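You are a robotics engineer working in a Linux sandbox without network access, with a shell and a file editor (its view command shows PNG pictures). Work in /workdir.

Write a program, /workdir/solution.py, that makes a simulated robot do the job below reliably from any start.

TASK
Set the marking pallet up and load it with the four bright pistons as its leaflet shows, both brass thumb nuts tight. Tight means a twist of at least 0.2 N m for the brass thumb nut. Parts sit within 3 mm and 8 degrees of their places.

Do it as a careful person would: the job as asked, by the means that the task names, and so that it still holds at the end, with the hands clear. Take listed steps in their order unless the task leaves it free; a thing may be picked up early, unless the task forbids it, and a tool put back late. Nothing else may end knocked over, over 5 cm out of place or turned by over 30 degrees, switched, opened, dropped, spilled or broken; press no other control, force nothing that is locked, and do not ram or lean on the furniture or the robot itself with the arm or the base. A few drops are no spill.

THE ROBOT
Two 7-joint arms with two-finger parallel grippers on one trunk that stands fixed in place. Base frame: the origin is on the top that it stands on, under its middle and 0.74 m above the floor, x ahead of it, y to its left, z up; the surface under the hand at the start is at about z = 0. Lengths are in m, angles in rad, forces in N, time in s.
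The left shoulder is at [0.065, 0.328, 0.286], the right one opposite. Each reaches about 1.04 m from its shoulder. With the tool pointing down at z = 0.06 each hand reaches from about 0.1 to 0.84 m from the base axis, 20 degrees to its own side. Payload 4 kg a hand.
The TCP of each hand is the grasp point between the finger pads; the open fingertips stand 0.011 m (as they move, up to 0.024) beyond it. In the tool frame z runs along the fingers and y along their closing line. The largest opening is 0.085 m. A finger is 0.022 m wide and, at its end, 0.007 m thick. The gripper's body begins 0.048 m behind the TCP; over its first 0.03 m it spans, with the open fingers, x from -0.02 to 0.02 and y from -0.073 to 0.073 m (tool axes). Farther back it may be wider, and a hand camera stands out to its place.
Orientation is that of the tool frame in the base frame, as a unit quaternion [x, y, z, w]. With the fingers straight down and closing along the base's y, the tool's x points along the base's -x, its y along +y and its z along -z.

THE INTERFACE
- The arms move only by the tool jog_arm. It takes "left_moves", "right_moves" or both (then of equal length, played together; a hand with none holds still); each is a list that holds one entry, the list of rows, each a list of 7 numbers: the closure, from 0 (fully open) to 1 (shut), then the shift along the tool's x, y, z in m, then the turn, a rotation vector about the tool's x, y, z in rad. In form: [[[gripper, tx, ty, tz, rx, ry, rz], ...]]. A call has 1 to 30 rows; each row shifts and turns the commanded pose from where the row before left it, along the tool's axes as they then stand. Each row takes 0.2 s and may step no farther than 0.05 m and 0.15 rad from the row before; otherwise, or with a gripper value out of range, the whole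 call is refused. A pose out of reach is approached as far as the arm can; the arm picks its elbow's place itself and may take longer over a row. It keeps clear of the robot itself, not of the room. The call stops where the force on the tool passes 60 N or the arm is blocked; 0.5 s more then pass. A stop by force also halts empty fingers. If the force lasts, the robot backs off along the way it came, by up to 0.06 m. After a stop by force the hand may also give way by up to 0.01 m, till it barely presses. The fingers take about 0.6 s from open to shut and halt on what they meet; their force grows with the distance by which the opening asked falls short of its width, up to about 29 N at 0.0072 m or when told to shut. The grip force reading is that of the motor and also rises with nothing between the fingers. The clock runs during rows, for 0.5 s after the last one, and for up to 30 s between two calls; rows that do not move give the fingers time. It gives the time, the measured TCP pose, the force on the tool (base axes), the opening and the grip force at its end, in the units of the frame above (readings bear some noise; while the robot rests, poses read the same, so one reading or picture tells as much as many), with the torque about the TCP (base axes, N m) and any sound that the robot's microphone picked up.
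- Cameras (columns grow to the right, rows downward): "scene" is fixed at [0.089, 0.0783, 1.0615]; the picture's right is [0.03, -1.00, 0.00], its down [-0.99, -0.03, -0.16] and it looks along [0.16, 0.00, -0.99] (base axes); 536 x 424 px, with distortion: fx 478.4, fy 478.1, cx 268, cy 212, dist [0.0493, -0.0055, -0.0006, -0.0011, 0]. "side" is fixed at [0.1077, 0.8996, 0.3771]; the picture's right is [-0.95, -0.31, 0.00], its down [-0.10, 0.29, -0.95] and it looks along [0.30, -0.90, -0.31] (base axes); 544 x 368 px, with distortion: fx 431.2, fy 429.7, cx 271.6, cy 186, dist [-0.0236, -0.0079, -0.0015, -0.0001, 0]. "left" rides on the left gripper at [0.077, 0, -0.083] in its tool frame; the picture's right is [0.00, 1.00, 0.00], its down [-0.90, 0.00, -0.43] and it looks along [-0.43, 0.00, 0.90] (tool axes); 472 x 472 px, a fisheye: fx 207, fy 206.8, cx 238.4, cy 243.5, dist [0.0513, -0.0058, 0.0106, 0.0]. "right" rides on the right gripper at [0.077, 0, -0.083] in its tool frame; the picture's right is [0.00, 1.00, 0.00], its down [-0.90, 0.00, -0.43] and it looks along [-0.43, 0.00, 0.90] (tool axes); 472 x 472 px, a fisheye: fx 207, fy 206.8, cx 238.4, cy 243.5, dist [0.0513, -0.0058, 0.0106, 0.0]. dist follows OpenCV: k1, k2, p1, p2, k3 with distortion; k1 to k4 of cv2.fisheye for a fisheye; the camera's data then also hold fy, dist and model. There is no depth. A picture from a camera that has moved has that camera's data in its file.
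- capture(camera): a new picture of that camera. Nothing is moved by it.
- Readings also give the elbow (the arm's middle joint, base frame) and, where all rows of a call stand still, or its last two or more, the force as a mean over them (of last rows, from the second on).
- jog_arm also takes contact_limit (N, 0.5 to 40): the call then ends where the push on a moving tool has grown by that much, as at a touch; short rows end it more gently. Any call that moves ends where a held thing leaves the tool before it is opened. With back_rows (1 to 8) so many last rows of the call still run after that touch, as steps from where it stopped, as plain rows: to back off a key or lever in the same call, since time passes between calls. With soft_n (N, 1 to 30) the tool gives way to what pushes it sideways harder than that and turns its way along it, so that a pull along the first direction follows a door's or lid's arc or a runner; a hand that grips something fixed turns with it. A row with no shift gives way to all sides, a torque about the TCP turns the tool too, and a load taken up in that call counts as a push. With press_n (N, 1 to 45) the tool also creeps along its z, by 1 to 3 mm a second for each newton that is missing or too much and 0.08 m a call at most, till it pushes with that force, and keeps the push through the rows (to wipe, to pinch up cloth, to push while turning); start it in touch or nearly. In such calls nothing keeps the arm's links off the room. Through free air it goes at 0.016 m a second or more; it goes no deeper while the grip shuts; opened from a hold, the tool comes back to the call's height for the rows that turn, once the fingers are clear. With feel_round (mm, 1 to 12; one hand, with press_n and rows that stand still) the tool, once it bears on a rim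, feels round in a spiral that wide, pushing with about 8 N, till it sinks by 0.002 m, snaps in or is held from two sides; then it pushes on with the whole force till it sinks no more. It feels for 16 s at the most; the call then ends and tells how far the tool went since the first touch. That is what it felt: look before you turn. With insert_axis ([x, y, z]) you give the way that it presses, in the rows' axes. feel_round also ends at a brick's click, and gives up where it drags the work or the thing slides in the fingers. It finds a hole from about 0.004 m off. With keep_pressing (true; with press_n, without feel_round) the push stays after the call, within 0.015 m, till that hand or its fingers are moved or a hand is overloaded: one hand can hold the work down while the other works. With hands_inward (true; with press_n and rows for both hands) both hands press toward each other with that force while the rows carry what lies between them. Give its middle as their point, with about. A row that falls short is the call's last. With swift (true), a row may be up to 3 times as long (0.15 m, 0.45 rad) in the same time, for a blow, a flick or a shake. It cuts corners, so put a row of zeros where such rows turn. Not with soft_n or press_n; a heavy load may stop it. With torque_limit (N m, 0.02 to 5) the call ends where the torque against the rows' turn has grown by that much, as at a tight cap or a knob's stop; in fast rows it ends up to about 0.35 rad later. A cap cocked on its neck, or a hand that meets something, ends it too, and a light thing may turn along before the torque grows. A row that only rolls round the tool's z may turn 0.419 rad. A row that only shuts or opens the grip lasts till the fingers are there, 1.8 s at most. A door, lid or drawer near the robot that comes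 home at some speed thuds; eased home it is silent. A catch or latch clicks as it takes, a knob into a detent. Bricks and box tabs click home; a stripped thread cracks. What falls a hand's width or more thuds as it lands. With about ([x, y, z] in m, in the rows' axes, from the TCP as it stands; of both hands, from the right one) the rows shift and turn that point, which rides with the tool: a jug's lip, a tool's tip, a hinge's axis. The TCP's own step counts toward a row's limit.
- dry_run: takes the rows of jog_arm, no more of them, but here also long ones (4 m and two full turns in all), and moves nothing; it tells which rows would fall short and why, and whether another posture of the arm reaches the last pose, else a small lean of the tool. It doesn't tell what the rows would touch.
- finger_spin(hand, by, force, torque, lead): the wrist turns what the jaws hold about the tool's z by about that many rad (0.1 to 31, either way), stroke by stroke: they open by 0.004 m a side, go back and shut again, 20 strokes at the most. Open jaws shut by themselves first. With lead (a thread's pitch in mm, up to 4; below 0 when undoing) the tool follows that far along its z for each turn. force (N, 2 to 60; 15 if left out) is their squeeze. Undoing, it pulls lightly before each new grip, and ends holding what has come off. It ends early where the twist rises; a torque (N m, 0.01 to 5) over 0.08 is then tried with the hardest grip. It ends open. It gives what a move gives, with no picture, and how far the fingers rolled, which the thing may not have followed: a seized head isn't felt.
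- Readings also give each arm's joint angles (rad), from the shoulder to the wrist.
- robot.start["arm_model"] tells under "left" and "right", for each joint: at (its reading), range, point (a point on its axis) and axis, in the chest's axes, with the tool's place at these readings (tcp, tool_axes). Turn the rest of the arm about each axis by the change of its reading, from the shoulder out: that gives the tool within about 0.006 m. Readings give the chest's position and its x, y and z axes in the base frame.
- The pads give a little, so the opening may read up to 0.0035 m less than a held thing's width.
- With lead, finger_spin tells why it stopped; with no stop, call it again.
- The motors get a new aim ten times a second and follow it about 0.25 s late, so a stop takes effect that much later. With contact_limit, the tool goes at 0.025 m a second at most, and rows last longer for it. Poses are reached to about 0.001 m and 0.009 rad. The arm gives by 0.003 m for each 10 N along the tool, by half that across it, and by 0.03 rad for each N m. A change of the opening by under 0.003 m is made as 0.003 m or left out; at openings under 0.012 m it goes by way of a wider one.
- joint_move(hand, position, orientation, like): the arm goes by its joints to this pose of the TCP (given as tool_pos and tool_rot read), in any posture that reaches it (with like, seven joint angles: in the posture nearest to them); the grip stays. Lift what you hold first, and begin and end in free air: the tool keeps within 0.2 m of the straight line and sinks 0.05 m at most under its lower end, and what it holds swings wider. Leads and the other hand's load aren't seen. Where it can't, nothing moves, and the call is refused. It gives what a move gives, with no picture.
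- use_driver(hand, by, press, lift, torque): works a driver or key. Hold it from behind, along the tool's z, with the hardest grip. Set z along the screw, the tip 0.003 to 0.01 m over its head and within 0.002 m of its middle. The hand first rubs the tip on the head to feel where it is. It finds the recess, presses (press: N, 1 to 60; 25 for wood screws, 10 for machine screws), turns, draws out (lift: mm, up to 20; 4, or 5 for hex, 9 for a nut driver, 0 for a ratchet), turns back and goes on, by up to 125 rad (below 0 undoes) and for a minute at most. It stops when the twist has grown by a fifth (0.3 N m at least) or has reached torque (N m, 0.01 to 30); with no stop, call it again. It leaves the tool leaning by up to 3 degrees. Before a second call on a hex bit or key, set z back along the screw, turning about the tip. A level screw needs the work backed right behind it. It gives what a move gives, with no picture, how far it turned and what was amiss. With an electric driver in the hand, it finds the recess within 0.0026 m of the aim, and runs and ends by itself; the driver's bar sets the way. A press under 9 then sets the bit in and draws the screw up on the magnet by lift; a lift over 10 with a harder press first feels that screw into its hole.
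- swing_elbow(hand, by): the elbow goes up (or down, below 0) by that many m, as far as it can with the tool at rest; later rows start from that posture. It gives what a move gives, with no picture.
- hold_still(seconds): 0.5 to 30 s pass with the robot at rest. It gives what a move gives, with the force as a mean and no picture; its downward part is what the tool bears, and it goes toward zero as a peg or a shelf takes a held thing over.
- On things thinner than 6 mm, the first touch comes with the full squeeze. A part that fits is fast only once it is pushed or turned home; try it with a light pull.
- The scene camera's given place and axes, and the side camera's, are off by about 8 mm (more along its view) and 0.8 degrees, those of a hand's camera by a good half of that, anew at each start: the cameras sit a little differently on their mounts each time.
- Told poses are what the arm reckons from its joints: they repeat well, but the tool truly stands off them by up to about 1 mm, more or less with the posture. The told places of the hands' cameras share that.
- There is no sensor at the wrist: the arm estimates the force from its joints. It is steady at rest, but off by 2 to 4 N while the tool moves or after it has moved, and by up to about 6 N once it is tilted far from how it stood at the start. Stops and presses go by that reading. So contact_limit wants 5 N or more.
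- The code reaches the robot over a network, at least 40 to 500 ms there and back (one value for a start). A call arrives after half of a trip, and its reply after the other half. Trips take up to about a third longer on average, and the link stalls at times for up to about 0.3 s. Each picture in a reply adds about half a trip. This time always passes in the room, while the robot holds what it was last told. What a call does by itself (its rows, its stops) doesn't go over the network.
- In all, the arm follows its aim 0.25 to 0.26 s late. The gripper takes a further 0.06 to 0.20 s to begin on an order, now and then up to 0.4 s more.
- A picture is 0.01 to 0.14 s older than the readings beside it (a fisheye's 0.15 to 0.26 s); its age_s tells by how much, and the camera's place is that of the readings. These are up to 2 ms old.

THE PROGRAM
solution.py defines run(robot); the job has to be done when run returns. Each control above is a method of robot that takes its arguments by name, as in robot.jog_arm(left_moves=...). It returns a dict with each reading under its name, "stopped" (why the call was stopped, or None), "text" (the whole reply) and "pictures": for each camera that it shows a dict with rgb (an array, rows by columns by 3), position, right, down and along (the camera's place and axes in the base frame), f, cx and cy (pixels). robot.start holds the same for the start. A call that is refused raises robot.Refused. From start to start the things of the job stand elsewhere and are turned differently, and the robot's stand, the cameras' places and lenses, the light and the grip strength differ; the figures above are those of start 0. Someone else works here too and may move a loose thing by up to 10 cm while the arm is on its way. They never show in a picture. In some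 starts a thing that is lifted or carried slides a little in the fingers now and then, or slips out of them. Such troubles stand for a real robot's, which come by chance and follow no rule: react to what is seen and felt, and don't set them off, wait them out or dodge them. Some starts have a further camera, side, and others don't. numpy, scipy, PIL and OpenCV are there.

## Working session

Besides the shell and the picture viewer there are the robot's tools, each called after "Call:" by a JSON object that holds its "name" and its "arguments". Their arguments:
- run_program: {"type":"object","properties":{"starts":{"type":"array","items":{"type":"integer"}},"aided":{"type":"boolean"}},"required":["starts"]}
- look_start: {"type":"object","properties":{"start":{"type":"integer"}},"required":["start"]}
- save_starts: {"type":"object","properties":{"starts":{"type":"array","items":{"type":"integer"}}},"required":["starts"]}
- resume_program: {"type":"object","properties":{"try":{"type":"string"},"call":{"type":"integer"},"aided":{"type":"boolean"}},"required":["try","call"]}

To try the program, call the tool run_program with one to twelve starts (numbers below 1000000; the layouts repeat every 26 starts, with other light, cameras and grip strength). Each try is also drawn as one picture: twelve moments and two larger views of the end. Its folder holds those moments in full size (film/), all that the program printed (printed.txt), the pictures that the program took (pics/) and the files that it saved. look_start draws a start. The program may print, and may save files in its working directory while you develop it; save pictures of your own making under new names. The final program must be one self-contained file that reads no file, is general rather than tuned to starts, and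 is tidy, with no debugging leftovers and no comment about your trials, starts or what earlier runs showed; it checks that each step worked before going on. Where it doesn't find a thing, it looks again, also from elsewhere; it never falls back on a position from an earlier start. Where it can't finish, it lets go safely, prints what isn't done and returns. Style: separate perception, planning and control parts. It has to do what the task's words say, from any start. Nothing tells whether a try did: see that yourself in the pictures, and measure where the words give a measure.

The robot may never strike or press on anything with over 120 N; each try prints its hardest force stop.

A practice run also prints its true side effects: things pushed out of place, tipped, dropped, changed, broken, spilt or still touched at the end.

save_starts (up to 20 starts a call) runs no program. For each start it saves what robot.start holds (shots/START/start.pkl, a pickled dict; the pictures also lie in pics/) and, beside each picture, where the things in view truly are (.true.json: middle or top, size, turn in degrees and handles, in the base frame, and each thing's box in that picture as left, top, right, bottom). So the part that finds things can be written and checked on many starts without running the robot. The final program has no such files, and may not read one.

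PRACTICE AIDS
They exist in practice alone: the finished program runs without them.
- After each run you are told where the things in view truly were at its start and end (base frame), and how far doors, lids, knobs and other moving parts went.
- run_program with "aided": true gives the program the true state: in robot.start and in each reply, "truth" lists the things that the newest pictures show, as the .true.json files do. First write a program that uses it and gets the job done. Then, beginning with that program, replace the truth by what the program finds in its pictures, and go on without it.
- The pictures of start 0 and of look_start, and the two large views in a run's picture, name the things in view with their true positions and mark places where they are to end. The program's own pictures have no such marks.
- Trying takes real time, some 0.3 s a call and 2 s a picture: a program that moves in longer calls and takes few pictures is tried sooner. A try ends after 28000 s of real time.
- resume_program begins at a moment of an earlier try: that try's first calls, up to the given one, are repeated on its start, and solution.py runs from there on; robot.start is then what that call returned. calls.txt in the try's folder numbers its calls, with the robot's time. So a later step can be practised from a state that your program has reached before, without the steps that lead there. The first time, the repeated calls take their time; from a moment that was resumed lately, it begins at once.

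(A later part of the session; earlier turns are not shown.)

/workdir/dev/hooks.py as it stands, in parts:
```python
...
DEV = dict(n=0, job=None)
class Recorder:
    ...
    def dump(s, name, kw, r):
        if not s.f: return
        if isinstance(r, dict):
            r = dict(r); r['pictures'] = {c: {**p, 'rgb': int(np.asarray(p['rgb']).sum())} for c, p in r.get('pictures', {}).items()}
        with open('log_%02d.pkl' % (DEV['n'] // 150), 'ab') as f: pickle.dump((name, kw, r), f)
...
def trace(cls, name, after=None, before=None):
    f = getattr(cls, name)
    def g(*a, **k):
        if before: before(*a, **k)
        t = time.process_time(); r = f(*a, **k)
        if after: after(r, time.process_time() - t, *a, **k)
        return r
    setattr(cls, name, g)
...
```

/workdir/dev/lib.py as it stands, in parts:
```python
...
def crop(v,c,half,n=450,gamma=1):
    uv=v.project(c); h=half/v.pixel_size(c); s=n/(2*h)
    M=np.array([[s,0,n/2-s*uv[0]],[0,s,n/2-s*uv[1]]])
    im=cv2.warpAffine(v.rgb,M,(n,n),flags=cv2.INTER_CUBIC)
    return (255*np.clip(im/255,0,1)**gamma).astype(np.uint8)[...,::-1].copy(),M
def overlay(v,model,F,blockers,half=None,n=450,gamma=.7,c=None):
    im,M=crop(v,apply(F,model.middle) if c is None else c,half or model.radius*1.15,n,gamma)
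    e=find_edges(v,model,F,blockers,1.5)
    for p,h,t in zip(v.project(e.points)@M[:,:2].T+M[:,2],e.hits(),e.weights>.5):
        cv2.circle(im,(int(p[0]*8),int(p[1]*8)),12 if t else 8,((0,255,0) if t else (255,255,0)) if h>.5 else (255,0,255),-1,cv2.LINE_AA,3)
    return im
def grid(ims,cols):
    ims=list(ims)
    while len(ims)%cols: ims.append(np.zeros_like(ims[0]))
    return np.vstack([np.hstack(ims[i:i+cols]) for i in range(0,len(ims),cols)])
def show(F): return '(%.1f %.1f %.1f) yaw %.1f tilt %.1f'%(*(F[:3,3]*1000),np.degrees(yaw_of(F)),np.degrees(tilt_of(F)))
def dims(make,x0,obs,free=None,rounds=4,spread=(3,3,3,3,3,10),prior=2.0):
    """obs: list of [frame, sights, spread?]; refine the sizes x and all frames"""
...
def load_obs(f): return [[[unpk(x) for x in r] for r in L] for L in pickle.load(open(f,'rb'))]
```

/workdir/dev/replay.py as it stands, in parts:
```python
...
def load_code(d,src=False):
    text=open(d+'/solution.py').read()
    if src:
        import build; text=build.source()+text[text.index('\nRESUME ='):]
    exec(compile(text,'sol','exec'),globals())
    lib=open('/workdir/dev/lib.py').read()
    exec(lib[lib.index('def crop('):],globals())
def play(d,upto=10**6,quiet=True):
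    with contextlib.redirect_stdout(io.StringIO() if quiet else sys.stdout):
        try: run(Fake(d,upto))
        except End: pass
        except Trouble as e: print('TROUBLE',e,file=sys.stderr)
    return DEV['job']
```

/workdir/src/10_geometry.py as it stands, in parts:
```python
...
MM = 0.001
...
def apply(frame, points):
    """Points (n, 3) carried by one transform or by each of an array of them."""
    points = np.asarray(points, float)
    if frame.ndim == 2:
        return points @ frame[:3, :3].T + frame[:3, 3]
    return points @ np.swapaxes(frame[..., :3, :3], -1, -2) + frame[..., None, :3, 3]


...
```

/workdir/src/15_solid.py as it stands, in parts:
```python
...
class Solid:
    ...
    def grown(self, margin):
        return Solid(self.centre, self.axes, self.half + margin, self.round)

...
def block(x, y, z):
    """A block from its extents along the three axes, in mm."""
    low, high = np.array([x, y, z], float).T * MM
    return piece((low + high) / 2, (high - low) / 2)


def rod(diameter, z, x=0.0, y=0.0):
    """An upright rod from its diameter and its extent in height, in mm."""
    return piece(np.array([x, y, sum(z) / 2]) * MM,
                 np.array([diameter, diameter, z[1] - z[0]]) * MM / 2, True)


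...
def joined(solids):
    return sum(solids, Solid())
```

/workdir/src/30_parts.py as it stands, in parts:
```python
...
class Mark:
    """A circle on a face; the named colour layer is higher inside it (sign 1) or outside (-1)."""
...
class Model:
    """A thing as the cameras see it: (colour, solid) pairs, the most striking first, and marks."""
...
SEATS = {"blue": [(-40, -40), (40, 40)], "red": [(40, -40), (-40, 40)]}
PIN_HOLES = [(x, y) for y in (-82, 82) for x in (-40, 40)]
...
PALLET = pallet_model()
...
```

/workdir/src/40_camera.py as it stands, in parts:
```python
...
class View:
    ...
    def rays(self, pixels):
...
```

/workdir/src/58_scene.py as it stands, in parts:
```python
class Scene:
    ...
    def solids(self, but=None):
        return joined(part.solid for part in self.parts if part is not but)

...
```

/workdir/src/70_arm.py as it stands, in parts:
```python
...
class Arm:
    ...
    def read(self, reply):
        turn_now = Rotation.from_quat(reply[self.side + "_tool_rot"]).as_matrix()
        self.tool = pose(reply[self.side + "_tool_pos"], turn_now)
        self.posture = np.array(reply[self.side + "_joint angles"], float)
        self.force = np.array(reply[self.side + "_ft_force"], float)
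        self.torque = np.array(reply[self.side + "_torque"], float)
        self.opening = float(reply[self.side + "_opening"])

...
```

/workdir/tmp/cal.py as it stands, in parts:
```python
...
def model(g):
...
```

```bash
cd /workdir && cut -c1-200 runs/013_start17/printed.txt | sed -n 1,235p
```

```text
== STATE 106 index pin
== PICK index pin (178.9 118.9 16.0) yaw 0.6 tilt 0.0 sc 1.05 gr 0.55 S left cost 0.7 pitch 8 goal 1.5s
  #107 l joint  [185.1 108.3 113.3] e F[ 0. -1.  0.] op 21.8 t 217 
  #108 l jog_a  [185.2 108.3 113.2] e[ 0.2  0.  -0.2] F[ 0.  -0.9  0.1] op 40.0 t 218 
  #109 capture
     focus index pin (178.3 119.4 16.0) yaw 0.7 tilt 0.0 sc 0.95 gr 0.91 S d [-0.6  0.4  0. ] r [0.  0.  0.1]
  #110 l jog_a  [184.  108.7 113.2] e[-0.4 -0.  -0.2] F[ 0.  -0.6 -0.2] op 40.0 t 219 
  #111 l jog_a {'contact_limit': 9} [179.6 117.3  44. ] e[ 0.   0.2 -0.1] F[-1.6  1.1  1.7] op 40.0 t 223 
  #112 capture
     focus index pin (178.6 119.8 16.0) yaw 0.7 tilt 0.0 sc 0.89 gr 0.61 S d [0.3 0.4 0. ] r [-0.  0. -0.]
  #113 l jog_a  [179.6 117.3  44.1] e[0.  0.2 0. ] F[-1.6  1.   1.8] op 14.1 t 224 
  #114 l jog_a  [179.4 117.7 164.9] e[-0.2  0.6  0.8] F[-0.8  0.3 -1.3] op 14.1 t 226 
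== PUT (271.8 15.1 24.0) yaw -102.7 tilt 0.0 cost 0.4
  #115 l joint  [269.1  14.4 163.8] e F[-1.3  0.6  0.2] op 14.1 t 232 
  #116 l jog_a  [269.   14.4 163.9] e[-0.2  0.1 -0.1] F[-1.2  0.6  0.3] op 14.1 t 233 
  #117 capture
     held sup 0.88 n 53 shift [-0.2  0.6  1. ] rot [-0.1 -0.9 -0. ]
     pallet sup 0.89 n 251 d [0.5 0.5 0.2] r [ 0.  -0.  -0.1]
  #118 l jog_a  [270.6  13.2 163.9] e[ 0.8 -0.2 -0.1] F[-1.6  0.9 -0.1] op 14.1 t 234 
  #119 l jog_a  [269.7  13.1  76. ] e[-0.1 -0.3  0. ] F[-1.1  0.3  1.9] op 14.1 t 236 
  #120 capture
     held sup 0.88 n 65 shift [ 0.2  0.5 -0.3] rot [ 0.2  0.2 -0.1]
     pallet sup 0.81 n 181 d [-0.3  0.7  0.3] r [-0.   0.1 -0.2]
     tab hole off by [-0.4 -0.7 -0.4]
  #121 l jog_a  [269.7  12.9  74.3] e[-0.7 -0.1 -0.1] F[-1.1  1.   0.9] op 14.1 t 237 
  #122 l jog_a  [271.1  12.2  73.5] e[ 0.1 -0.6  0.6] F[-2.   0.6  0.1] op 14.1 t 238 
  #123 l jog_a  [269.7  12.4  71.3] e[-0.6 -1.   0.3] F[-1.5  1.1  0.2] op 14.1 t 239 
  #124 l jog_a  [270.7  13.9  69.9] e[-0.2  0.2  0.5] F[-1.9 -0.2  0.5] op 14.1 t 239 
     glide miss d [0.4 1.2 0.2] r [0.1 0.2 0. ]
  #125 l jog_a {'contact_limit': 8.0} [270.9  13.2  64.5] e[ 0.  -0.5  0.3] F[-0.8  0.4  0.7] op 14.1 t 240 
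  #126 l jog_a  [270.8  13.4  64.5] e[-0.5 -1.   0.3] F[-0.7  0.5  0.7] op 14.1 t 241 
  #127 l jog_a {'contact_limit': 8.0} [271.   14.3  52.5] e[-0.3 -0.1  1.8] F[-2.5  0.3  4.4] op 14.1 t 243 
  #128 l jog_a  [271.2  14.3  51.2] e[-0.1 -0.1  0.5] F[-0.7  0.2  1.2] op 22.9 t 244 
  #129 l jog_a  [271.1  14.2 100.8] e[-0.2 -0.2  0.1] F[ 0.1  0.  -0.8] op 22.9 t 246 
  #130 capture
     seated index pin (271.5 14.9 25.0) yaw -102.8 tilt 0.9 sc 0.87 gr 0.84 S vs release d [ 1.5 -1.1  1.2] r [ 0.9  0.6 -0. ] vs goal d [ 0.2 -1.3  1. ] r [ 0.8  0.5 -0. ]
     pallet sup 0.85 n 198 d [ 0.3 -0.3 -0. ] r [-0.  0.  0.]
  #131 l jog_a  [270.7  13.8 164.9] e[-0.6 -0.6  0.9] F[-0.9 -0.5 -1.2] op 22.9 t 247 
== STATE 131 index pin
== PICK index pin (161.9 198.9 16.0) yaw 2.7 tilt 0.0 sc 0.97 gr 0.92 S left cost 1.4 pitch 22 goal 2.0s
  #132 l joint  [178.4 170.5 108.4] e F[-0.7 -0.5  0.1] op 22.9 t 255 
  #133 l jog_a  [178.4 170.4 108.5] e[-0.2  0.3  0.2] F[-0.7 -0.5  0.1] op 39.6 t 256 
  #134 capture
     focus index pin (162.3 198.1 16.0) yaw 3.0 tilt 0.0 sc 1.05 gr 0.91 S d [ 0.3 -0.8  0. ] r [-0.   0.   0.3]
  #135 l jog_a  [178.8 169.3 108.3] e[-0.1  0.   0. ] F[-1.   0.3  0.2] op 39.6 t 257 
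  #136 l jog_a {'contact_limit': 9} [165.5 192.6  43.2] e[-0.3  0.6 -0.2] F[-0.8 -1.2  1.9] op 39.6 t 261 
  #137 capture
     focus index pin (162.6 198.5 16.0) yaw 2.9 tilt 0.0 sc 0.95 gr 0.61 S d [0.3 0.3 0. ] r [ 0.   0.  -0.2]
  #138 l jog_a  [165.7 192.3  43.3] e[-0.1  0.3 -0.1] F[-0.7 -1.1  1.8] op 14.1 t 262 
  #139 l jog_a  [165.7 191.9 163.1] e[-0.1 -0.1 -0.3] F[-1.  -0.5 -2.6] op 14.1 t 265 
== PUT (269.6 94.7 24.0) yaw -72.9 tilt 0.0 cost 0.5
  #140 l joint  [264.7  90.2 162.6] e F[-1.   0.6 -0.5] op 14.1 t 268 
  #141 l jog_a  [265.   89.7 162.8] e[ 0.1 -0.4 -0.4] F[-0.9  0.5 -0.2] op 14.1 t 268 
  #142 capture
     held sup 0.65 n 51 shift [-0.3  0.1 -0.1] rot [ 0.   0.5 -0. ]
     pallet sup 0.89 n 270 d [-0.5 -0.1 -0.4] r [0.  0.  0.1]
  #143 l jog_a  [264.8  89.8 162.6] e[ 0.3 -0.3 -0.6] F[-0.5  0.5 -0.1] op 14.1 t 270 
  #144 l jog_a  [264.5  90.4  74. ] e[-0.   0.3  0.1] F[-0.4  1.2  0.6] op 14.1 t 272 
  #145 capture
     held sup 0.73 n 51 shift [-0.1 -0.2  0.2] rot [ 0.1  0.2 -0.1]
     pallet sup 0.84 n 200 d [0.4 1.  0. ] r [-0.   0.1  0. ]
     tab hole off by [-1.   1.3 -0.5]
  #146 l jog_a  [264.3  91.   72.9] e[0.1 0.3 0.5] F[0.2 0.4 0.9] op 14.1 t 273 
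  #147 l jog_a  [263.6  90.7  70.8] e[-0.5 -0.  -0. ] F[0.5 0.4 0.9] op 14.1 t 274 
  #148 l jog_a  [264.8  90.9  70.1] e[ 0.1 -0.1  0.7] F[0.2 0.5 0.9] op 14.1 t 275 
  #149 l jog_a  [263.5  90.8  67.5] e[-0.6 -0.3  0.1] F[1.  0.6 1.4] op 14.1 t 276 
     glide miss d [-0.7 -0.2 -0.6] r [ 0.   0.  -0.1]
  #150 l jog_a {'contact_limit': 8.0} [263.8  91.1  62.4] e[-0.3 -0.  -0.2] F[0.1 0.9 1.7] op 14.1 t 277 
  #151 l jog_a  [264.6  89.9  62.8] e[-0.5  0.1  0.2] F[-2.   0.9  1.2] op 14.1 t 278 
  #152 l jog_a {'contact_limit': 8.0} [264.2  89.9  51.3] e[-0.9  0.1  2.2] F[-1.1 -0.2  1.7] op 14.1 t 280 stopped in row 7: TOUCH
  #153 l jog_a  [265.2  90.4  51.3] e[0.1 0.6 0. ] F[-1.  -0.3  0.3] op 22.9 t 281 
  #154 l jog_a  [264.6  90.6 101.1] e[-0.5  0.8 -0.2] F[-0.2  0.3 -0.8] op 22.9 t 283 
  #155 capture
     seated index pin (268.4 94.3 25.2) yaw -72.9 tilt 1.2 sc 0.95 gr 0.79 S vs release d [ 0.3 -1.2  0.9] r [ 0.8  0.4 -0. ] vs goal d [ 0.3 -2.   1.2] r [1.  0.7 0. ]
     pallet sup 0.85 n 227 d [-0.1 -0.4 -0.2] r [-0.   0.1 -0. ]
  #156 l jog_a  [265.4  90.1 163.8] e[0.3 0.3 0.6] F[-0.5  1.4 -1.6] op 22.9 t 284 
== STATE 156 index pin
== PICK index pin (268.4 94.3 25.2) yaw -72.9 tilt 1.2 sc 0.95 gr 0.79 S left cost 0.7 pitch 0 goal 0.7s
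  #157 l joint  [266.5  93.  125.6] e F[-1.7  1.1  0.6] op 22.9 t 290 
  #158 l jog_a  [266.4  93.  125.6] e[-0.3 -0.1  0.2] F[-1.7  1.2  0.6] op 39.6 t 291 
  #159 capture
     focus index pin (268.6 95.3 25.2) yaw -72.7 tilt 1.2 sc 0.99 gr 0.92 S d [-0.8  0.5 -0. ] r [ 0.  -0.   0.1]
  #160 l jog_a  [267.5  94.4 125.5] e[0.6 0.4 0.1] F[-1.7  0.7  0. ] op 39.6 t 292 
  #161 l jog_a {'contact_limit': 9} [268.   94.3  55.1] e[-0.1 -0.6 -0.3] F[0.4 1.1 1.7] op 39.6 t 296 
  #162 capture
     focus index pin (268.4 95.5 25.2) yaw -74.7 tilt 1.2 sc 0.95 gr 0.62 S d [-0.3 -0.2  0. ] r [-0.  -0.  -1.9]
  #163 l jog_a  [268.1  94.2  55.3] e[-0.  -0.7 -0.1] F[0.3 1.1 1.7] op 14.1 t 297 
  #164 l jog_a  [267.6  95.1 166.5] e[-0.5  0.2  0.2] F[-0.1 -0.2 -1.2] op 14.1 t 299 
== PUT (270.0 94.8 24.0) yaw -72.8 tilt 0.0 cost 0.2
  #165 l joint  [270.   94.9 165.6] e F[-0.9  0.2 -0.4] op 14.1 t 300 
  #166 l jog_a  [269.9  94.8 165.8] e[-0.2  0.  -0.1] F[-0.8  0.2 -0.4] op 14.1 t 301 
  #167 capture
     held sup 0.86 n 46 shift [-0.   0.3 -0.1] rot [ 0.  -0.1  0. ]
     pallet sup 0.84 n 208 d [ 0.3 -0.9  0.2] r [ 0.   0.  -0.1]
  #168 l jog_a  [268.7  94.7 165.3] e[-0.6  0.4 -0.6] F[-0.3  0.4 -0.3] op 14.1 t 302 
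  #169 l jog_a  [269.1  94.8  77.3] e[-0.2  0.5  0.4] F[0.1 0.7 1.3] op 14.1 t 304 
  #170 capture
     held sup 0.76 n 73 shift [-0.5 -0.3  7.9] rot [  0.1 -30.4  -0.2]
     pallet sup 0.83 n 171 d [0.  0.3 0.3] r [ 0.   0.1 -0.1]
     tab hole off by [-0.4  0.6 -0.4]
  #171 l jog_a  [283.9  95.2  76.5] e[ 0.  -0.   0.3] F[-1.6  0.5  0.9] op 14.1 t 306 
  #172 l jog_a  [283.5  96.   76.5] e[-0.4  0.2  0.8] F[-1.7  0.2  0.6] op 14.1 t 307 
  #173 l jog_a  [283.8  95.3  75.4] e[-0.5 -0.2  0.5] F[-1.8  0.5  1. ] op 14.1 t 308 
  #174 l jog_a  [284.1  96.6  75. ] e[-0.3  0.6  0.6] F[-1.8  0.   0.5] op 14.1 t 309 
     glide miss d [0.2 0.8 0.1] r [ 0.1 -0.4  0.1]
  #175 l jog_a {'contact_limit': 8.0} [284.7  96.5  69.8] e[0.3 0.5 0.4] F[-0.8  0.4  2.3] op 14.1 t 310 
  #176 l jog_a  [284.9  95.   70.2] e[ 0.1 -0.4  0.8] F[-0.7  0.5  1.7] op 14.1 t 311 
  #177 l jog_a {'contact_limit': 8.0} [285.1  95.9  65. ] e[0.3 0.5 9.1] F[-0.2  0.   0.9] op 13.7 t 313 stopped in row 6: TOUCH
  #178 l jog_a {'press_n': 10, 'feel_round': 3.0} [287.7  95.8  50.5] e[  2.9   0.4 -14.5] F[-1.2  1.   2.3] op 13.7 t 317 went: [0.0026, 0.0002, -0.0131] | stopped in row 2: it sank and bears again, 
  #179 l jog_a {'contact_limit': 8.0} [287.1  95.7  56.1] e[-0.6 -0.1  0.2] F[-1.5  0.8 -0.3] op 13.7 t 318 
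  #180 l jog_a  [287.1  95.7  56. ] e[-0.6 -0.1  0.1] F[-1.5  0.8 -0.3] op 22.9 t 319 
  #181 l jog_a  [286.8  95.4 105.8] e[-0.9 -0.4 -0.1] F[-0.7  0.9  0.4] op 22.9 t 321 
  #182 capture
     seated index pin (271.5 98.2 22.8) yaw -72.9 tilt 2.1 sc 0.03 gr 0.93 S vs release d [-2.4  1.2  0. ] r [-0.2 -0.3  0.1] vs goal d [-3.4  2.1 -1.2] r [-2.1 -0.   0. ]
     pallet sup 0.96 n 124 d [-0.  -0.7  0.2] r [-0.  -0.   0.2]
  #183 l jog_a  [286.4  96.  166.3] e[-1.3  0.2  0.4] F[-0.3  0.1 -0.9] op 22.9 t 322 
== STATE 183 index pin
== PICK index pin (493.8 -31.2 16.0) yaw -0.1 tilt 0.0 sc 0.93 gr 1.48 S left cost 0.5 pitch 0 goal 0.5s
  #184 l joint  [493.8 -31.6 113.8] e F[-1.   1.5 -0.1] op 22.9 t 324 
  #185 l jog_a  [493.5 -31.4 113.8] e[-0.3 -0.2 -0.4] F[-0.9  1.4 -0.3] op 40.0 t 325 
  #186 capture
     focus index pin (493.0 -30.5 16.0) yaw 0.0 tilt 0.0 sc 1.04 gr 0.91 S d [-0.8  0.7  0. ] r [ 0.  -0.   0.1]
  #187 l jog_a  [493.1 -30.2 113.6] e[ 0.1  0.3 -0.6] F[-0.8  1.1 -0.3] op 40.0 t 327 
  #188 l jog_a {'contact_limit': 9} [493.  -30.4  43.5] e[ 0.   0.1 -0.7] F[-0.6 -0.1  3.1] op 40.0 t 330 
  #189 capture
     focus index pin (493.9 -30.6 16.0) yaw -0.0 tilt 0.0 sc 0.98 gr 0.61 S d [ 0.9 -0.   0. ] r [ 0.   0.  -0.1]
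  #190 l jog_a  [493.2 -30.5  43.9] e[ 0.2  0.  -0.3] F[-0.6 -0.2  3.1] op 14.1 t 332 
  #191 l jog_a  [492.7 -30.5 163.9] e[-0.3  0.  -0.3] F[-0.3 -0.1 -1.3] op 14.1 t 334 
== PUT (432.6 100.9 24.0) yaw 17.3 tilt 0.0 cost 0.6
  #192 l joint  [431.4 101.4 164.1] e F[-0.3 -1.3 -0.4] op 14.1 t 336 
  #193 l jog_a  [431.5 101.1 163.6] e[-0.2  0.2  0.1] F[-0.3 -1.2 -0.5] op 14.1 t 337 
  #194 capture
     held sup 0.77 n 47 shift [-0.1  0.2  1. ] rot [ 0.  -0.7  0. ]
     pallet sup 0.93 n 261 d [0.  0.4 0.4] r [ 0.  0. -0.]
  #195 l jog_a  [431.5 101.1 163.6] e[-0.7  0.5  0.1] F[-0.9 -0.6 -0.1] op 14.1 t 338 
  #196 l jog_a  [431.4 100.8  75.7] e[-0.8  0.2  0.2] F[-0.7  0.8  1.8] op 14.1 t 341 
  #197 capture
     held sup 0.83 n 49 shift [0.2 0.3 0.3] rot [ 0.1 -0.1  0. ]
     pallet sup 0.95 n 151 d [-0.4 -0.2  0.1] r [ 0.  -0.1  0. ]
     tab hole off by [ 0.4  0.1 -0. ]
  #198 l jog_a  [432.6 100.7  73.9] e[-0.8  0.1 -0.1] F[-1.3  1.1  2.1] op 14.1 t 342 
  #199 l jog_a  [433.  100.7  72.8] e[-0.4 -0.   0.1] F[-0.8  0.7  1.4] op 14.1 t 342 
  #200 l jog_a  [432.6 100.7  71.6] e[-0.4 -0.2  0.4] F[-0.5  0.6  0.7] op 14.1 t 343 
  #201 l jog_a  [432.4 101.   68.7] e[-0.6  0.  -0.7] F[-0.7  0.4  1.1] op 14.1 t 344 
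     glide miss d [-0.2  0.2 -1.1] r [-0.1 -0.2  0. ]
  #202 l jog_a {'contact_limit': 8.0} [432.7 100.7  63.6] e[-0.3 -0.3 -0.7] F[-0.9  0.7  2.1] op 14.1 t 345 
  #203 l jog_a  [432.7 100.6  63.9] e[ 0.  -0.3 -0.4] F[-1.   0.6  2.1] op 14.1 t 346 
  #204 l jog_a {'contact_limit': 8.0} [432.6 100.7  52. ] e[-0.1 -0.2  1.2] F[-0.5 -0.4  2.7] op 14.1 t 348 
  #205 l jog_a  [432.3 100.8  50.8] e[-0.4 -0.1  0. ] F[-0.4 -0.4  1.8] op 22.9 t 349 
  #206 l jog_a  [432.2 100.5 101. ] e[-0.5 -0.4  0.2] F[-0.5 -0.1 -1.2] op 22.9 t 351 
  #207 capture
     seated index pin (432.1 101.0 24.0) yaw 16.9 tilt 0.3 sc 0.97 gr 0.86 S vs release d [-1.2  0.   0.8] r [ 0.4 -0.   0. ] vs goal d [-0.4  0.7 -0. ] r [-0.1 -0.3  0. ]
     pallet sup 0.95 n 234 d [ 0.4 -0.2  0.2] r [ 0.  0. -0.]
  #208 l jog_a  [432.3 101.  164. ] e[-0.4  0.1  0.5] F[-0.2  0.1 -1.5] op 22.9 t 352 
== STATE 208 index pin
== PICK index pin (423.6 427.9 16.0) yaw 0.0 tilt 0.0 sc 0.83 gr 1.39 S left cost 0.8 pitch 0 goal 0.5s
  #209 l joint  [423.8 428.  114. ] e F[-1.  -1.1 -0.3] op 22.9 t 356 
  #210 l jog_a  [423.8 427.8 113.9] e[ 0.2 -0.1 -0.3] F[-1.  -1.1 -0.3] op 40.0 t 357 
  #211 capture
     focus index pin (423.4 428.5 16.0) yaw -0.1 tilt 0.0 sc 1.01 gr 0.91 S d [-0.2  0.5  0. ] r [ 0.  -0.  -0.1]
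  #212 l jog_a  [423.8 427.8 113.9] e[ 0.4 -0.7 -0.3] F[-1.1 -1.1 -0.3] op 40.0 t 358 
  #213 l jog_a {'contact_limit': 9} [422.7 428.4  43.2] e[-0.7 -0.1 -1. ] F[-0.4  0.2  2.3] op 40.0 t 362 
  #214 capture
     - spacer sleeve (439.6 372.3 20.0) yaw 1.0 tilt 0.0 sc 1.00 gr 0.73 S
     focus index pin (423.5 429.1 16.0) yaw -0.3 tilt 0.0 sc 0.87 gr 0.61 S d [0.1 0.7 0. ] r [ 0.  -0.  -0.1]
  #215 l jog_a  [423.  428.5  43.4] e[-0.4  0.  -0.8] F[-0.3  0.1  2.3] op 14.1 t 364 
  #216 l jog_a  [423.6 428.1 163.7] e[ 0.2 -0.4 -0.5] F[-1.2 -0.2 -1. ] op 14.1 t 366 
== PUT (435.8 21.0 24.0) yaw -87.7 tilt 0.0 cost 0.9
  #217 l joint  [435.1  20.8 162.9] e F[-0.7  1.7  1.2] op 14.1 t 370 
  #218 l jog_a  [435.2  21.1 163. ] e[ 0.2  0.1 -0.2] F[-0.6  1.7  1.2] op 14.1 t 370 
  #219 capture
     held sup 0.89 n 61 shift [0.  0.7 1.5] rot [ 0.2 -0.8  0.1]
     pallet sup 0.94 n 269 d [0.  0.1 0.2] r [ 0. -0.  0.]
  #220 l jog_a  [435.8  20.1 162.8] e[ 0.3 -0.1 -0.4] F[-1.4  1.7  0.8] op 14.1 t 371 
  #221 l jog_a  [435.1  20.4  75.1] e[-0.4  0.2 -0.6] F[0.6 0.1 1.3] op 14.1 t 374 
  #222 capture
     held sup 0.81 n 46 shift [ 0.3 -0.2 -0.6] rot [-0.  -0.1 -0. ]
     pallet sup 0.94 n 163 d [-0.4 -0.1  0.3] r [ 0. -0. -0.]
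     tab hole off by [ 0.4  0.2 -0.2]
  #223 l jog_a  [436.2  20.7  74.7] e[-0.3 -0.1  0.5] F[-0.2  0.3  1.5] op 14.1 t 375 
  #224 l jog_a  [435.9  21.5  72.7] e[-0.4  0.4  0.3] F[-0.3  0.1  0.9] op 14.1 t 375 
  #225 l jog_a  [436.1  20.8  70.5] e[-0.3  0.2 -0.1] F[-1.1  0.3  0.7] op 14.1 t 376 
  #226 l jog_a  [436.2  20.7  69.7] e[-0.2 -0.1  0.5] F[-0.8  0.4  0.6] op 14.1 t 377 
     glide miss d [ 0.2 -0.3  0.6] r [ 0.  -0.3  0. ]
  #227 l jog_a {'contact_limit': 8.0} [436.2  20.9  63.8] e[-0.2  0.1  0.2] F[-1.1  0.4  0.9] op 14.1 t 378 
  #228 l jog_a  [436.2  20.9  64.1] e[0.2 0.3 0.5] F[-1.1  0.4  1. ] op 14.1 t 379 
  #229 l jog_a {'contact_limit': 8.0} [436.   20.7  51.4] e[0.  0.1 1.3] F[-1.3  1.2  3.6] op 14.1 t 381 
  #230 l jog_a  [436.   20.6  50.1] e[ 0. -0. -0.] F[-0.7  0.5  1.1] op 22.9 t 382 
  #231 l jog_a  [436.   20.8 100.7] e[0.  0.2 0.6] F[-0.9  0.1  0.1] op 22.9 t 384 
  #232 capture
     seated index pin (435.1 20.7 23.9) yaw -87.7 tilt 0.1 sc 0.89 gr 0.86 S vs release d [ 0.5 -1.2  0.6] r [-0.2 -0.1 -0. ] vs goal d [-0.6  0.7 -0.1] r [-0.1  0.1 -0. ]
     pallet sup 0.94 n 241 d [0.3 0.  0.2] r [ 0. -0. -0.]
  #233 l jog_a  [435.4  20.6 163.2] e[-0.6 -0.   0. ] F[-0.8  1.1 -1. ] op 22.9 t 385 
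== STATE 233 index pin
== PICK index pin (271.5 98.2 22.8) yaw -72.9 tilt 2.1 sc 0.03 gr 0.93 S left cost 1.3 pitch 0 goal 1.3s
  #234 l joint  [275.3  98.  125.5] e F[2.2 0.1 0.7] op 22.9 t 389 
  #235 l jog_a  [275.2  98.1 125.3] e[-0.1 -0.2  0.4] F[2.1 0.1 0.7] op 39.6 t 390 
  #236 capture
     focus index pin (273.9 91.0 34.0) yaw -0.3 tilt 0.0 sc 0.72 gr 0.88 S d [ 7.4 -0.2 11.3] r [ 1.4 -1.8 72.6]
== STATE 236 index pin
== PICK index pin (273.9 91.0 34.0) yaw -0.3 tilt 0.0 sc 0.72 gr 0.88 S left cost 0.4 pitch 0 goal 0.1s
  #237 l joint  [274.1  91.4 132.6] e F[0.6 1.6 0.3] op 39.6 t 391 
  #238 l jog_a  [274.1  91.5 132.4] e[0.2 0.5 0.2] F[0.6 1.6 0.3] op 39.6 t 392 
  #239 capture
     focus index pin (273.4 90.6 34.0) yaw -0.3 tilt 0.0 sc 0.81 gr 0.91 S d [-0.5 -0.5  0. ] r [-0.  -0.  -0.1]
  #240 l jog_a  [273.2  91.2 132.4] e[-0.2  0.6  0.2] F[0.8 1.2 1.1] op 39.6 t 394 
  #241 l jog_a {'contact_limit': 9} [273.5  90.5  61.6] e[ 0.1 -0.1 -0.6] F[0.8 1.1 1.4] op 39.6 t 397 
  #242 capture
     focus index pin (270.8 90.1 34.0) yaw -0.1 tilt 0.0 sc 0.62 gr 0.60 S d [-2.6 -0.6  0. ] r [0.  0.  0.3]
  #243 l jog_a  [270.6  89.8  61.7] e[-0.2 -0.3 -0.5] F[ 1.9  1.3 -0.5] op 39.6 t 399 
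  #244 l jog_a  [270.7  89.8  61.9] e[-0.1 -0.3 -0.3] F[ 2.   1.2 -0.1] op 0.0 t 400 
  #245 l jog_a  [270.7  89.8  61.8] e[-0.1 -0.3 -0.4] F[ 2.   1.3 -0.5] op 22.9 t 401 
  #246 l jog_a  [273.7  90.9 132.5] e[0.3 0.3 0.3] F[ 0.   1.  -0.4] op 22.9 t 402 
== STATE 246 index pin
== PICK index pin (270.8 90.1 34.0) yaw -0.1 tilt 0.0 sc 0.62 gr 0.60 S left cost 0.5 pitch 0 goal 0.2s
  #247 l joint  [270.6  89.9 132.5] e F[-1.1 -0.1  0. ] op 22.9 t 405 
  #248 l jog_a  [270.6  89.9 132.5] e[-0.2 -0.2  0.3] F[-1.1  0.   0.1] op 40.0 t 406 
  #249 capture
     focus index pin (274.6 87.6 34.0) yaw 1.2 tilt 0.0 sc 0.68 gr 0.91 S d [ 3.8 -2.5  0. ] r [ 0.  -0.   1.2]
  #250 l jog_a  [274.5  88.  132.3] e[-0.1  0.4  0.1] F[-1.8  0.3  1. ] op 40.0 t 408 
  #251 l jog_a {'contact_limit': 9} [274.4  87.5  61.8] e[-0.2 -0.1 -0.4] F[ 0.1 -0.2  1.4] op 40.0 t 412 
  #252 capture
     focus index pin (284.7 91.6 16.0) yaw 0.0 tilt 0.0 sc 0.56 gr 0.72 S d [ 10.2   3.8 -18. ] r [-0.   0.  -1.2]
  #253 l jog_a  [274.7  88.2 132. ] e[ 0.1  0.6 -0.2] F[-0.5  0.3 -0.9] op 40.0 t 414 
== STATE 253 index pin
== PICK index pin (284.7 91.6 16.0) yaw 0.0 tilt 0.0 sc 0.56 gr 0.72 S left cost 3.2 pitch 0 goal 0.8s
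  #254 l joint  [278.1  89.6 120.5] e F[-0.3  0.8  0.3] op 40.0 t 423 
  #255 l jog_a  [278.1  89.6 120.4] e[ 0.2 -0.1  0.2] F[-0.2  0.8  0.4] op 40.0 t 424 
  #256 capture
     focus index pin (268.4 88.2 26.2) yaw 93.7 tilt 92.2 sc 0.73 gr 0.93 L d [-16.3  -3.3  10.2] r [69.4 73.4 70.9]
== STATE 256 index pin
found no way to grip the index pin
== STATE 256 index pin
found no way to grip the index pin
not done: index pin
```

```bash
cd /workdir && cat > tmp/r.py <<'EOF'
exec(open('dev/replay.py').read())
d='runs/013_start17'; load_code(d)
REC=[];PAL=[]
def aft(r,t,sc,v,k,tool,hold): REC.append((DEV['n'],v,v.blockers,k,tool.copy(),hold.copy(),r))
trace(Scene,'find_held',aft)
trace(Scene,'follow_pallet',lambda r,t,sc,v: PAL.append((DEV['n'],v,v.blockers+sc.solids().grown(.5*MM),r.frame)))
j=play(d,upto=240)
ims=[]
for n,v,b,k,tool,hold,r in REC:
    if n in (170,):
        c=apply(tool@hold,k.model.middle)
        ims.append(crop(v,c,.035,400,.7)[0])
        ims.append(overlay(v,k.model,tool@hold,b,.035,400,c=c))
        ims.append(overlay(v,k.model,tool@r.frame,b,.035,400,c=c))
cv2.imwrite('tmp/a.png',grid(ims[:9],3))
ims=[overlay(v,PALLET,F,b,.2,700,c=v.eye+v.rays(v.centre)*.15) for n,v,b,F in PAL if n in (117,120,145,197)]
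cv2.imwrite('tmp/b.png',grid(ims,2))
EOF
time python3 tmp/r.py
```

```text
real	0m14.329s
user	0m14.219s
sys	0m1.040s
```

View /workdir/tmp/a.png

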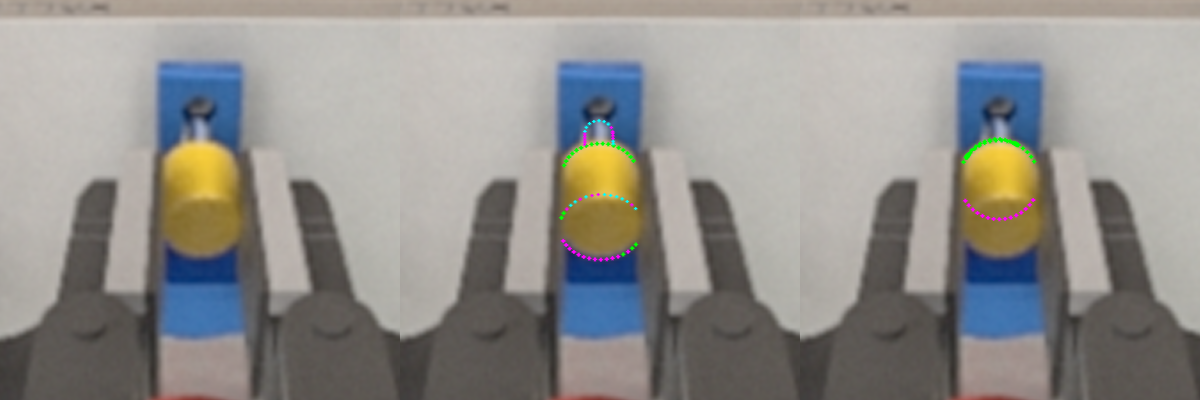

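View /workdir/tmp/b.png

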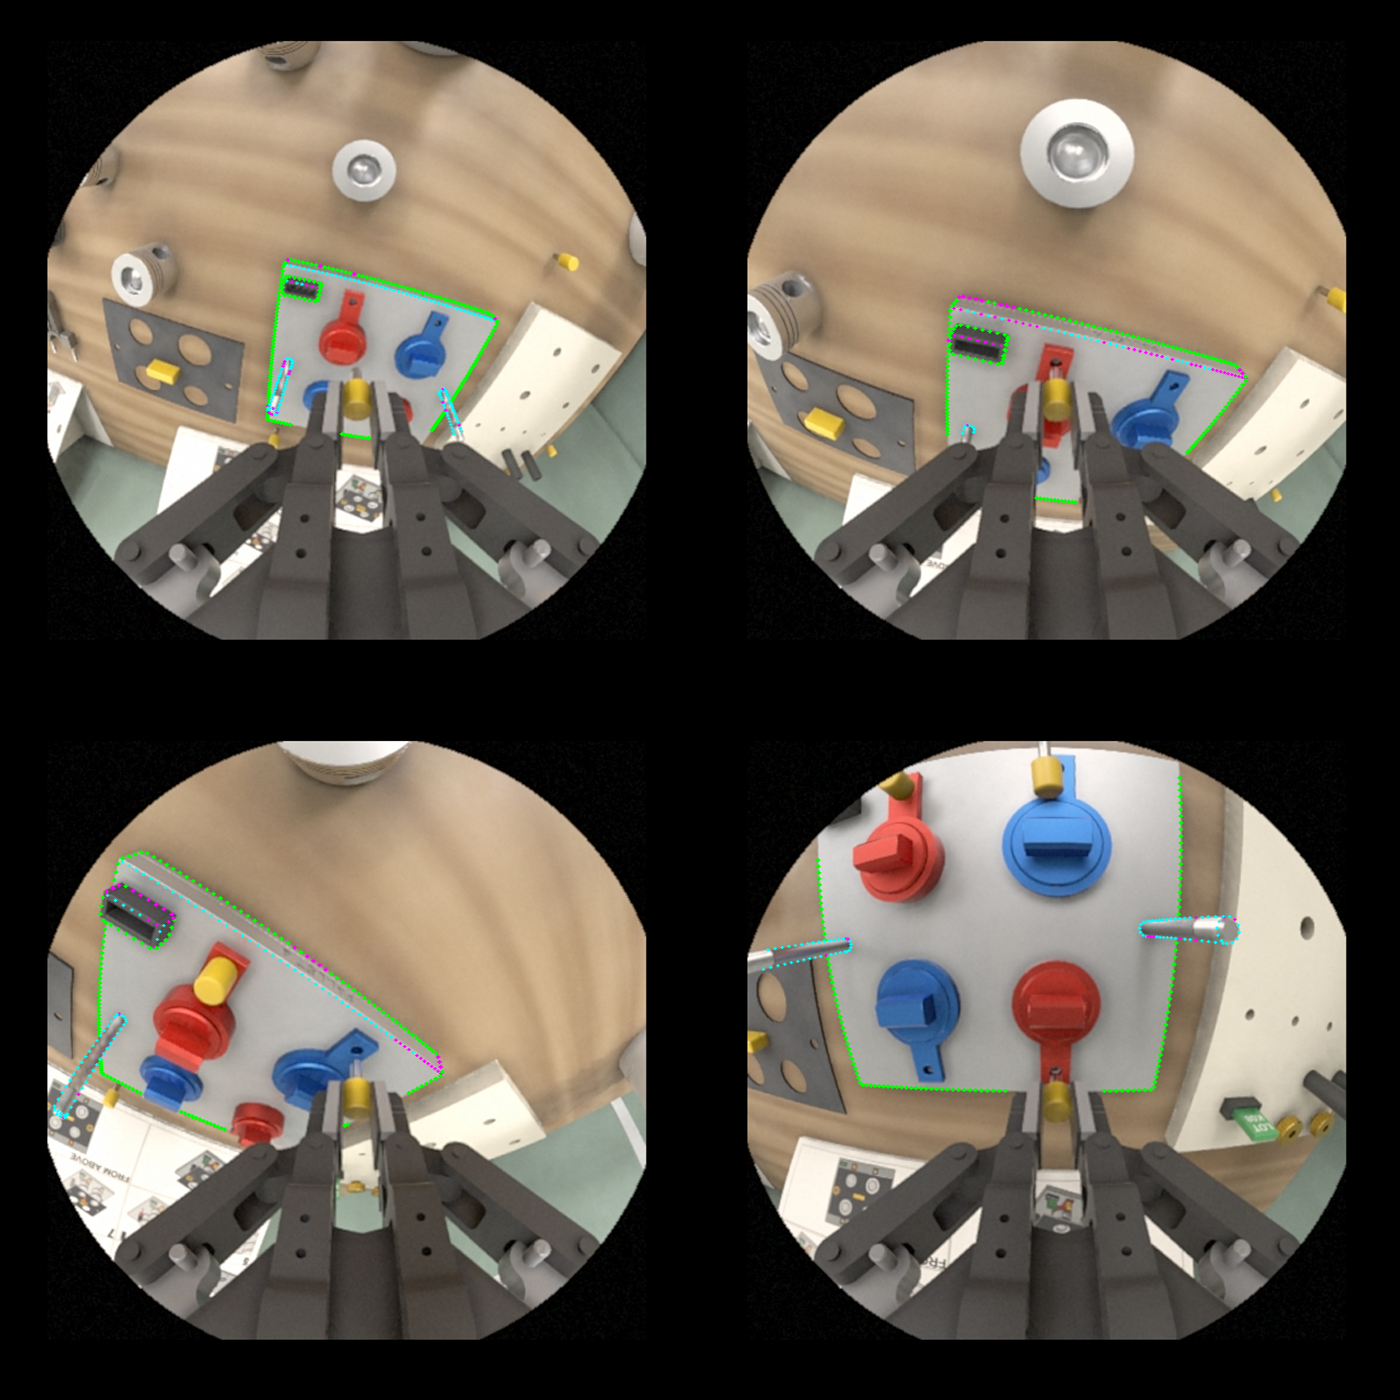

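```bash
cd /workdir && cat > tmp/r.py <<'EOF'
exec(open('dev/replay.py').read())
d='runs/012_start17'; load_code(d)
PAL=[]
trace(Scene,'follow_pallet',lambda r,t,sc,v: PAL.append((DEV['n'],v,v.blockers+sc.solids().grown(.5*MM),r.frame)))
j=play(d,upto=110)
PAL+=[(0,v,v.blockers,j.scene.pallet) for v in j.scene.views[:5]]
def pk(x):
    if isinstance(x,View): return ('V',{k:(v.astype(np.uint8) if k=='rgb' else v) for k,v in vars(x).items() if k not in('layers','open','blockers')})
    if isinstance(x,Solid): return ('S',vars(x))
    return ('X',x)
pickle.dump([[[pk(x) for x in r] for r in L] for L in (PAL,)],open('tmp/pal12.pkl','wb'))
EOF
python3 tmp/r.py; cat > tmp/d.py <<'EOF'
exec(open('dev/lib.py').read())
PAL,=load_obs('tmp/pal12.pkl')
def mk(x):
    hx,hy,b,t,sx,sy,sw,sd,sh,stx,std,sth,pz=x
    marks = [Mark(6.4, (x, y, 0)) for x, y in PIN_HOLES]
    for colour, hole in (("blue", 14.4), ("red", 11.4)):
        for x, y in SEATS[colour]:
            marks += [Mark(37.6, (x, y, pz), colour, spacing=3), Mark(hole, (x, y, 0), spacing=3), Mark(24.1, (x, y, pz), colour, -1, spacing=3)]
    return Model([("grey", block((-hx, hx), (-hy, hy), (b, t))),
                  ("shade", block((sx - sw, sx + sw), (sy - sd, sy + sd), (0, sh))),
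                  (None, joined(rod(std, (0, sth), s*stx, 0) for s in (-1,1)))], marks, 4)
obs=[[F,[(v,b)],(1,1,.5,.1,.1,.5)] for n,v,b,F in PAL]
x=dims(mk,[106,100,-17,-0.01,86,-84,15.3,6.3,12,88,8,71,.4],obs); m=mk(x)
for (n,v,b,F),o in zip(PAL,obs): print(n,show(F),show(o[0]))
i=[k for k,p in enumerate(PAL) if p[0] in (38,100)]
cv2.imwrite('tmp/a.png',grid([crop(PAL[k][1],apply(obs[k][0],np.array(c)*MM),.04,500,.7)[0] for k in i for c in ((86,-90,0),(-88,0,55),(88,0,55))],3))
EOF
time python3 tmp/d.py
```

```text
dims [106.06 100.25  -0.23  -0.1   86.08 -84.15  15.33   6.36  11.65  87.97   7.76  70.6    0.26] 
  sd [0.03 0.04 0.07 0.17 0.05 0.04 0.04 0.03 0.09 0.03 0.02 0.08 0.05] res 0.123
35 (352.4 57.5 18.0) yaw -87.7 tilt 0.0 (352.4 57.5 17.9) yaw -87.7 tilt 0.0
38 (352.0 57.9 18.0) yaw -87.8 tilt 0.1 (352.1 57.9 18.0) yaw -87.8 tilt 0.1
45 (352.5 57.7 18.1) yaw -87.7 tilt 0.1 (352.5 57.7 18.1) yaw -87.7 tilt 0.0
57 (352.5 57.6 18.1) yaw -87.7 tilt 0.1 (352.4 57.7 18.0) yaw -87.7 tilt 0.3
60 (352.5 57.6 18.3) yaw -87.8 tilt 0.2 (352.4 57.7 18.4) yaw -87.8 tilt 0.3
65 (352.5 57.8 18.0) yaw -87.8 tilt 0.1 (352.5 57.9 17.9) yaw -87.8 tilt 0.2
77 (352.2 57.7 18.1) yaw -87.8 tilt 0.1 (352.2 57.5 17.9) yaw -87.8 tilt 0.2
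80 (352.4 57.7 18.5) yaw -87.7 tilt 0.1 (352.4 57.6 18.5) yaw -87.7 tilt 0.1
85 (352.7 57.8 18.2) yaw -87.8 tilt 0.1 (352.6 57.6 18.1) yaw -87.7 tilt 0.2
97 (352.2 57.8 18.1) yaw -87.6 tilt 0.0 (352.2 57.6 18.2) yaw -87.6 tilt 0.2
100 (352.2 58.0 18.3) yaw -87.7 tilt 0.1 (352.3 57.7 18.1) yaw -87.8 tilt 0.1
105 (352.1 58.3 17.8) yaw -87.7 tilt 0.2 (352.4 57.8 17.7) yaw -87.7 tilt 0.0
0 (352.1 58.3 18.0) yaw -87.7 tilt 0.0 (352.2 57.6 17.9) yaw -87.7 tilt 0.1
0 (352.1 58.3 18.0) yaw -87.7 tilt 0.0 (352.3 57.9 18.2) yaw -87.7 tilt 0.1
0 (352.1 58.3 18.0) yaw -87.7 tilt 0.0 (352.3 57.8 18.1) yaw -87.8 tilt 0.2
0 (352.1 58.3 18.0) yaw -87.7 tilt 0.0 (352.7 57.6 17.8) yaw -87.8 tilt 0.1
0 (352.1 58.3 18.0) yaw -87.7 tilt 0.0 (352.4 57.5 17.9) yaw -87.7 tilt 0.1
real	0m6.617s
user	0m7.051s
sys	0m0.127s
```

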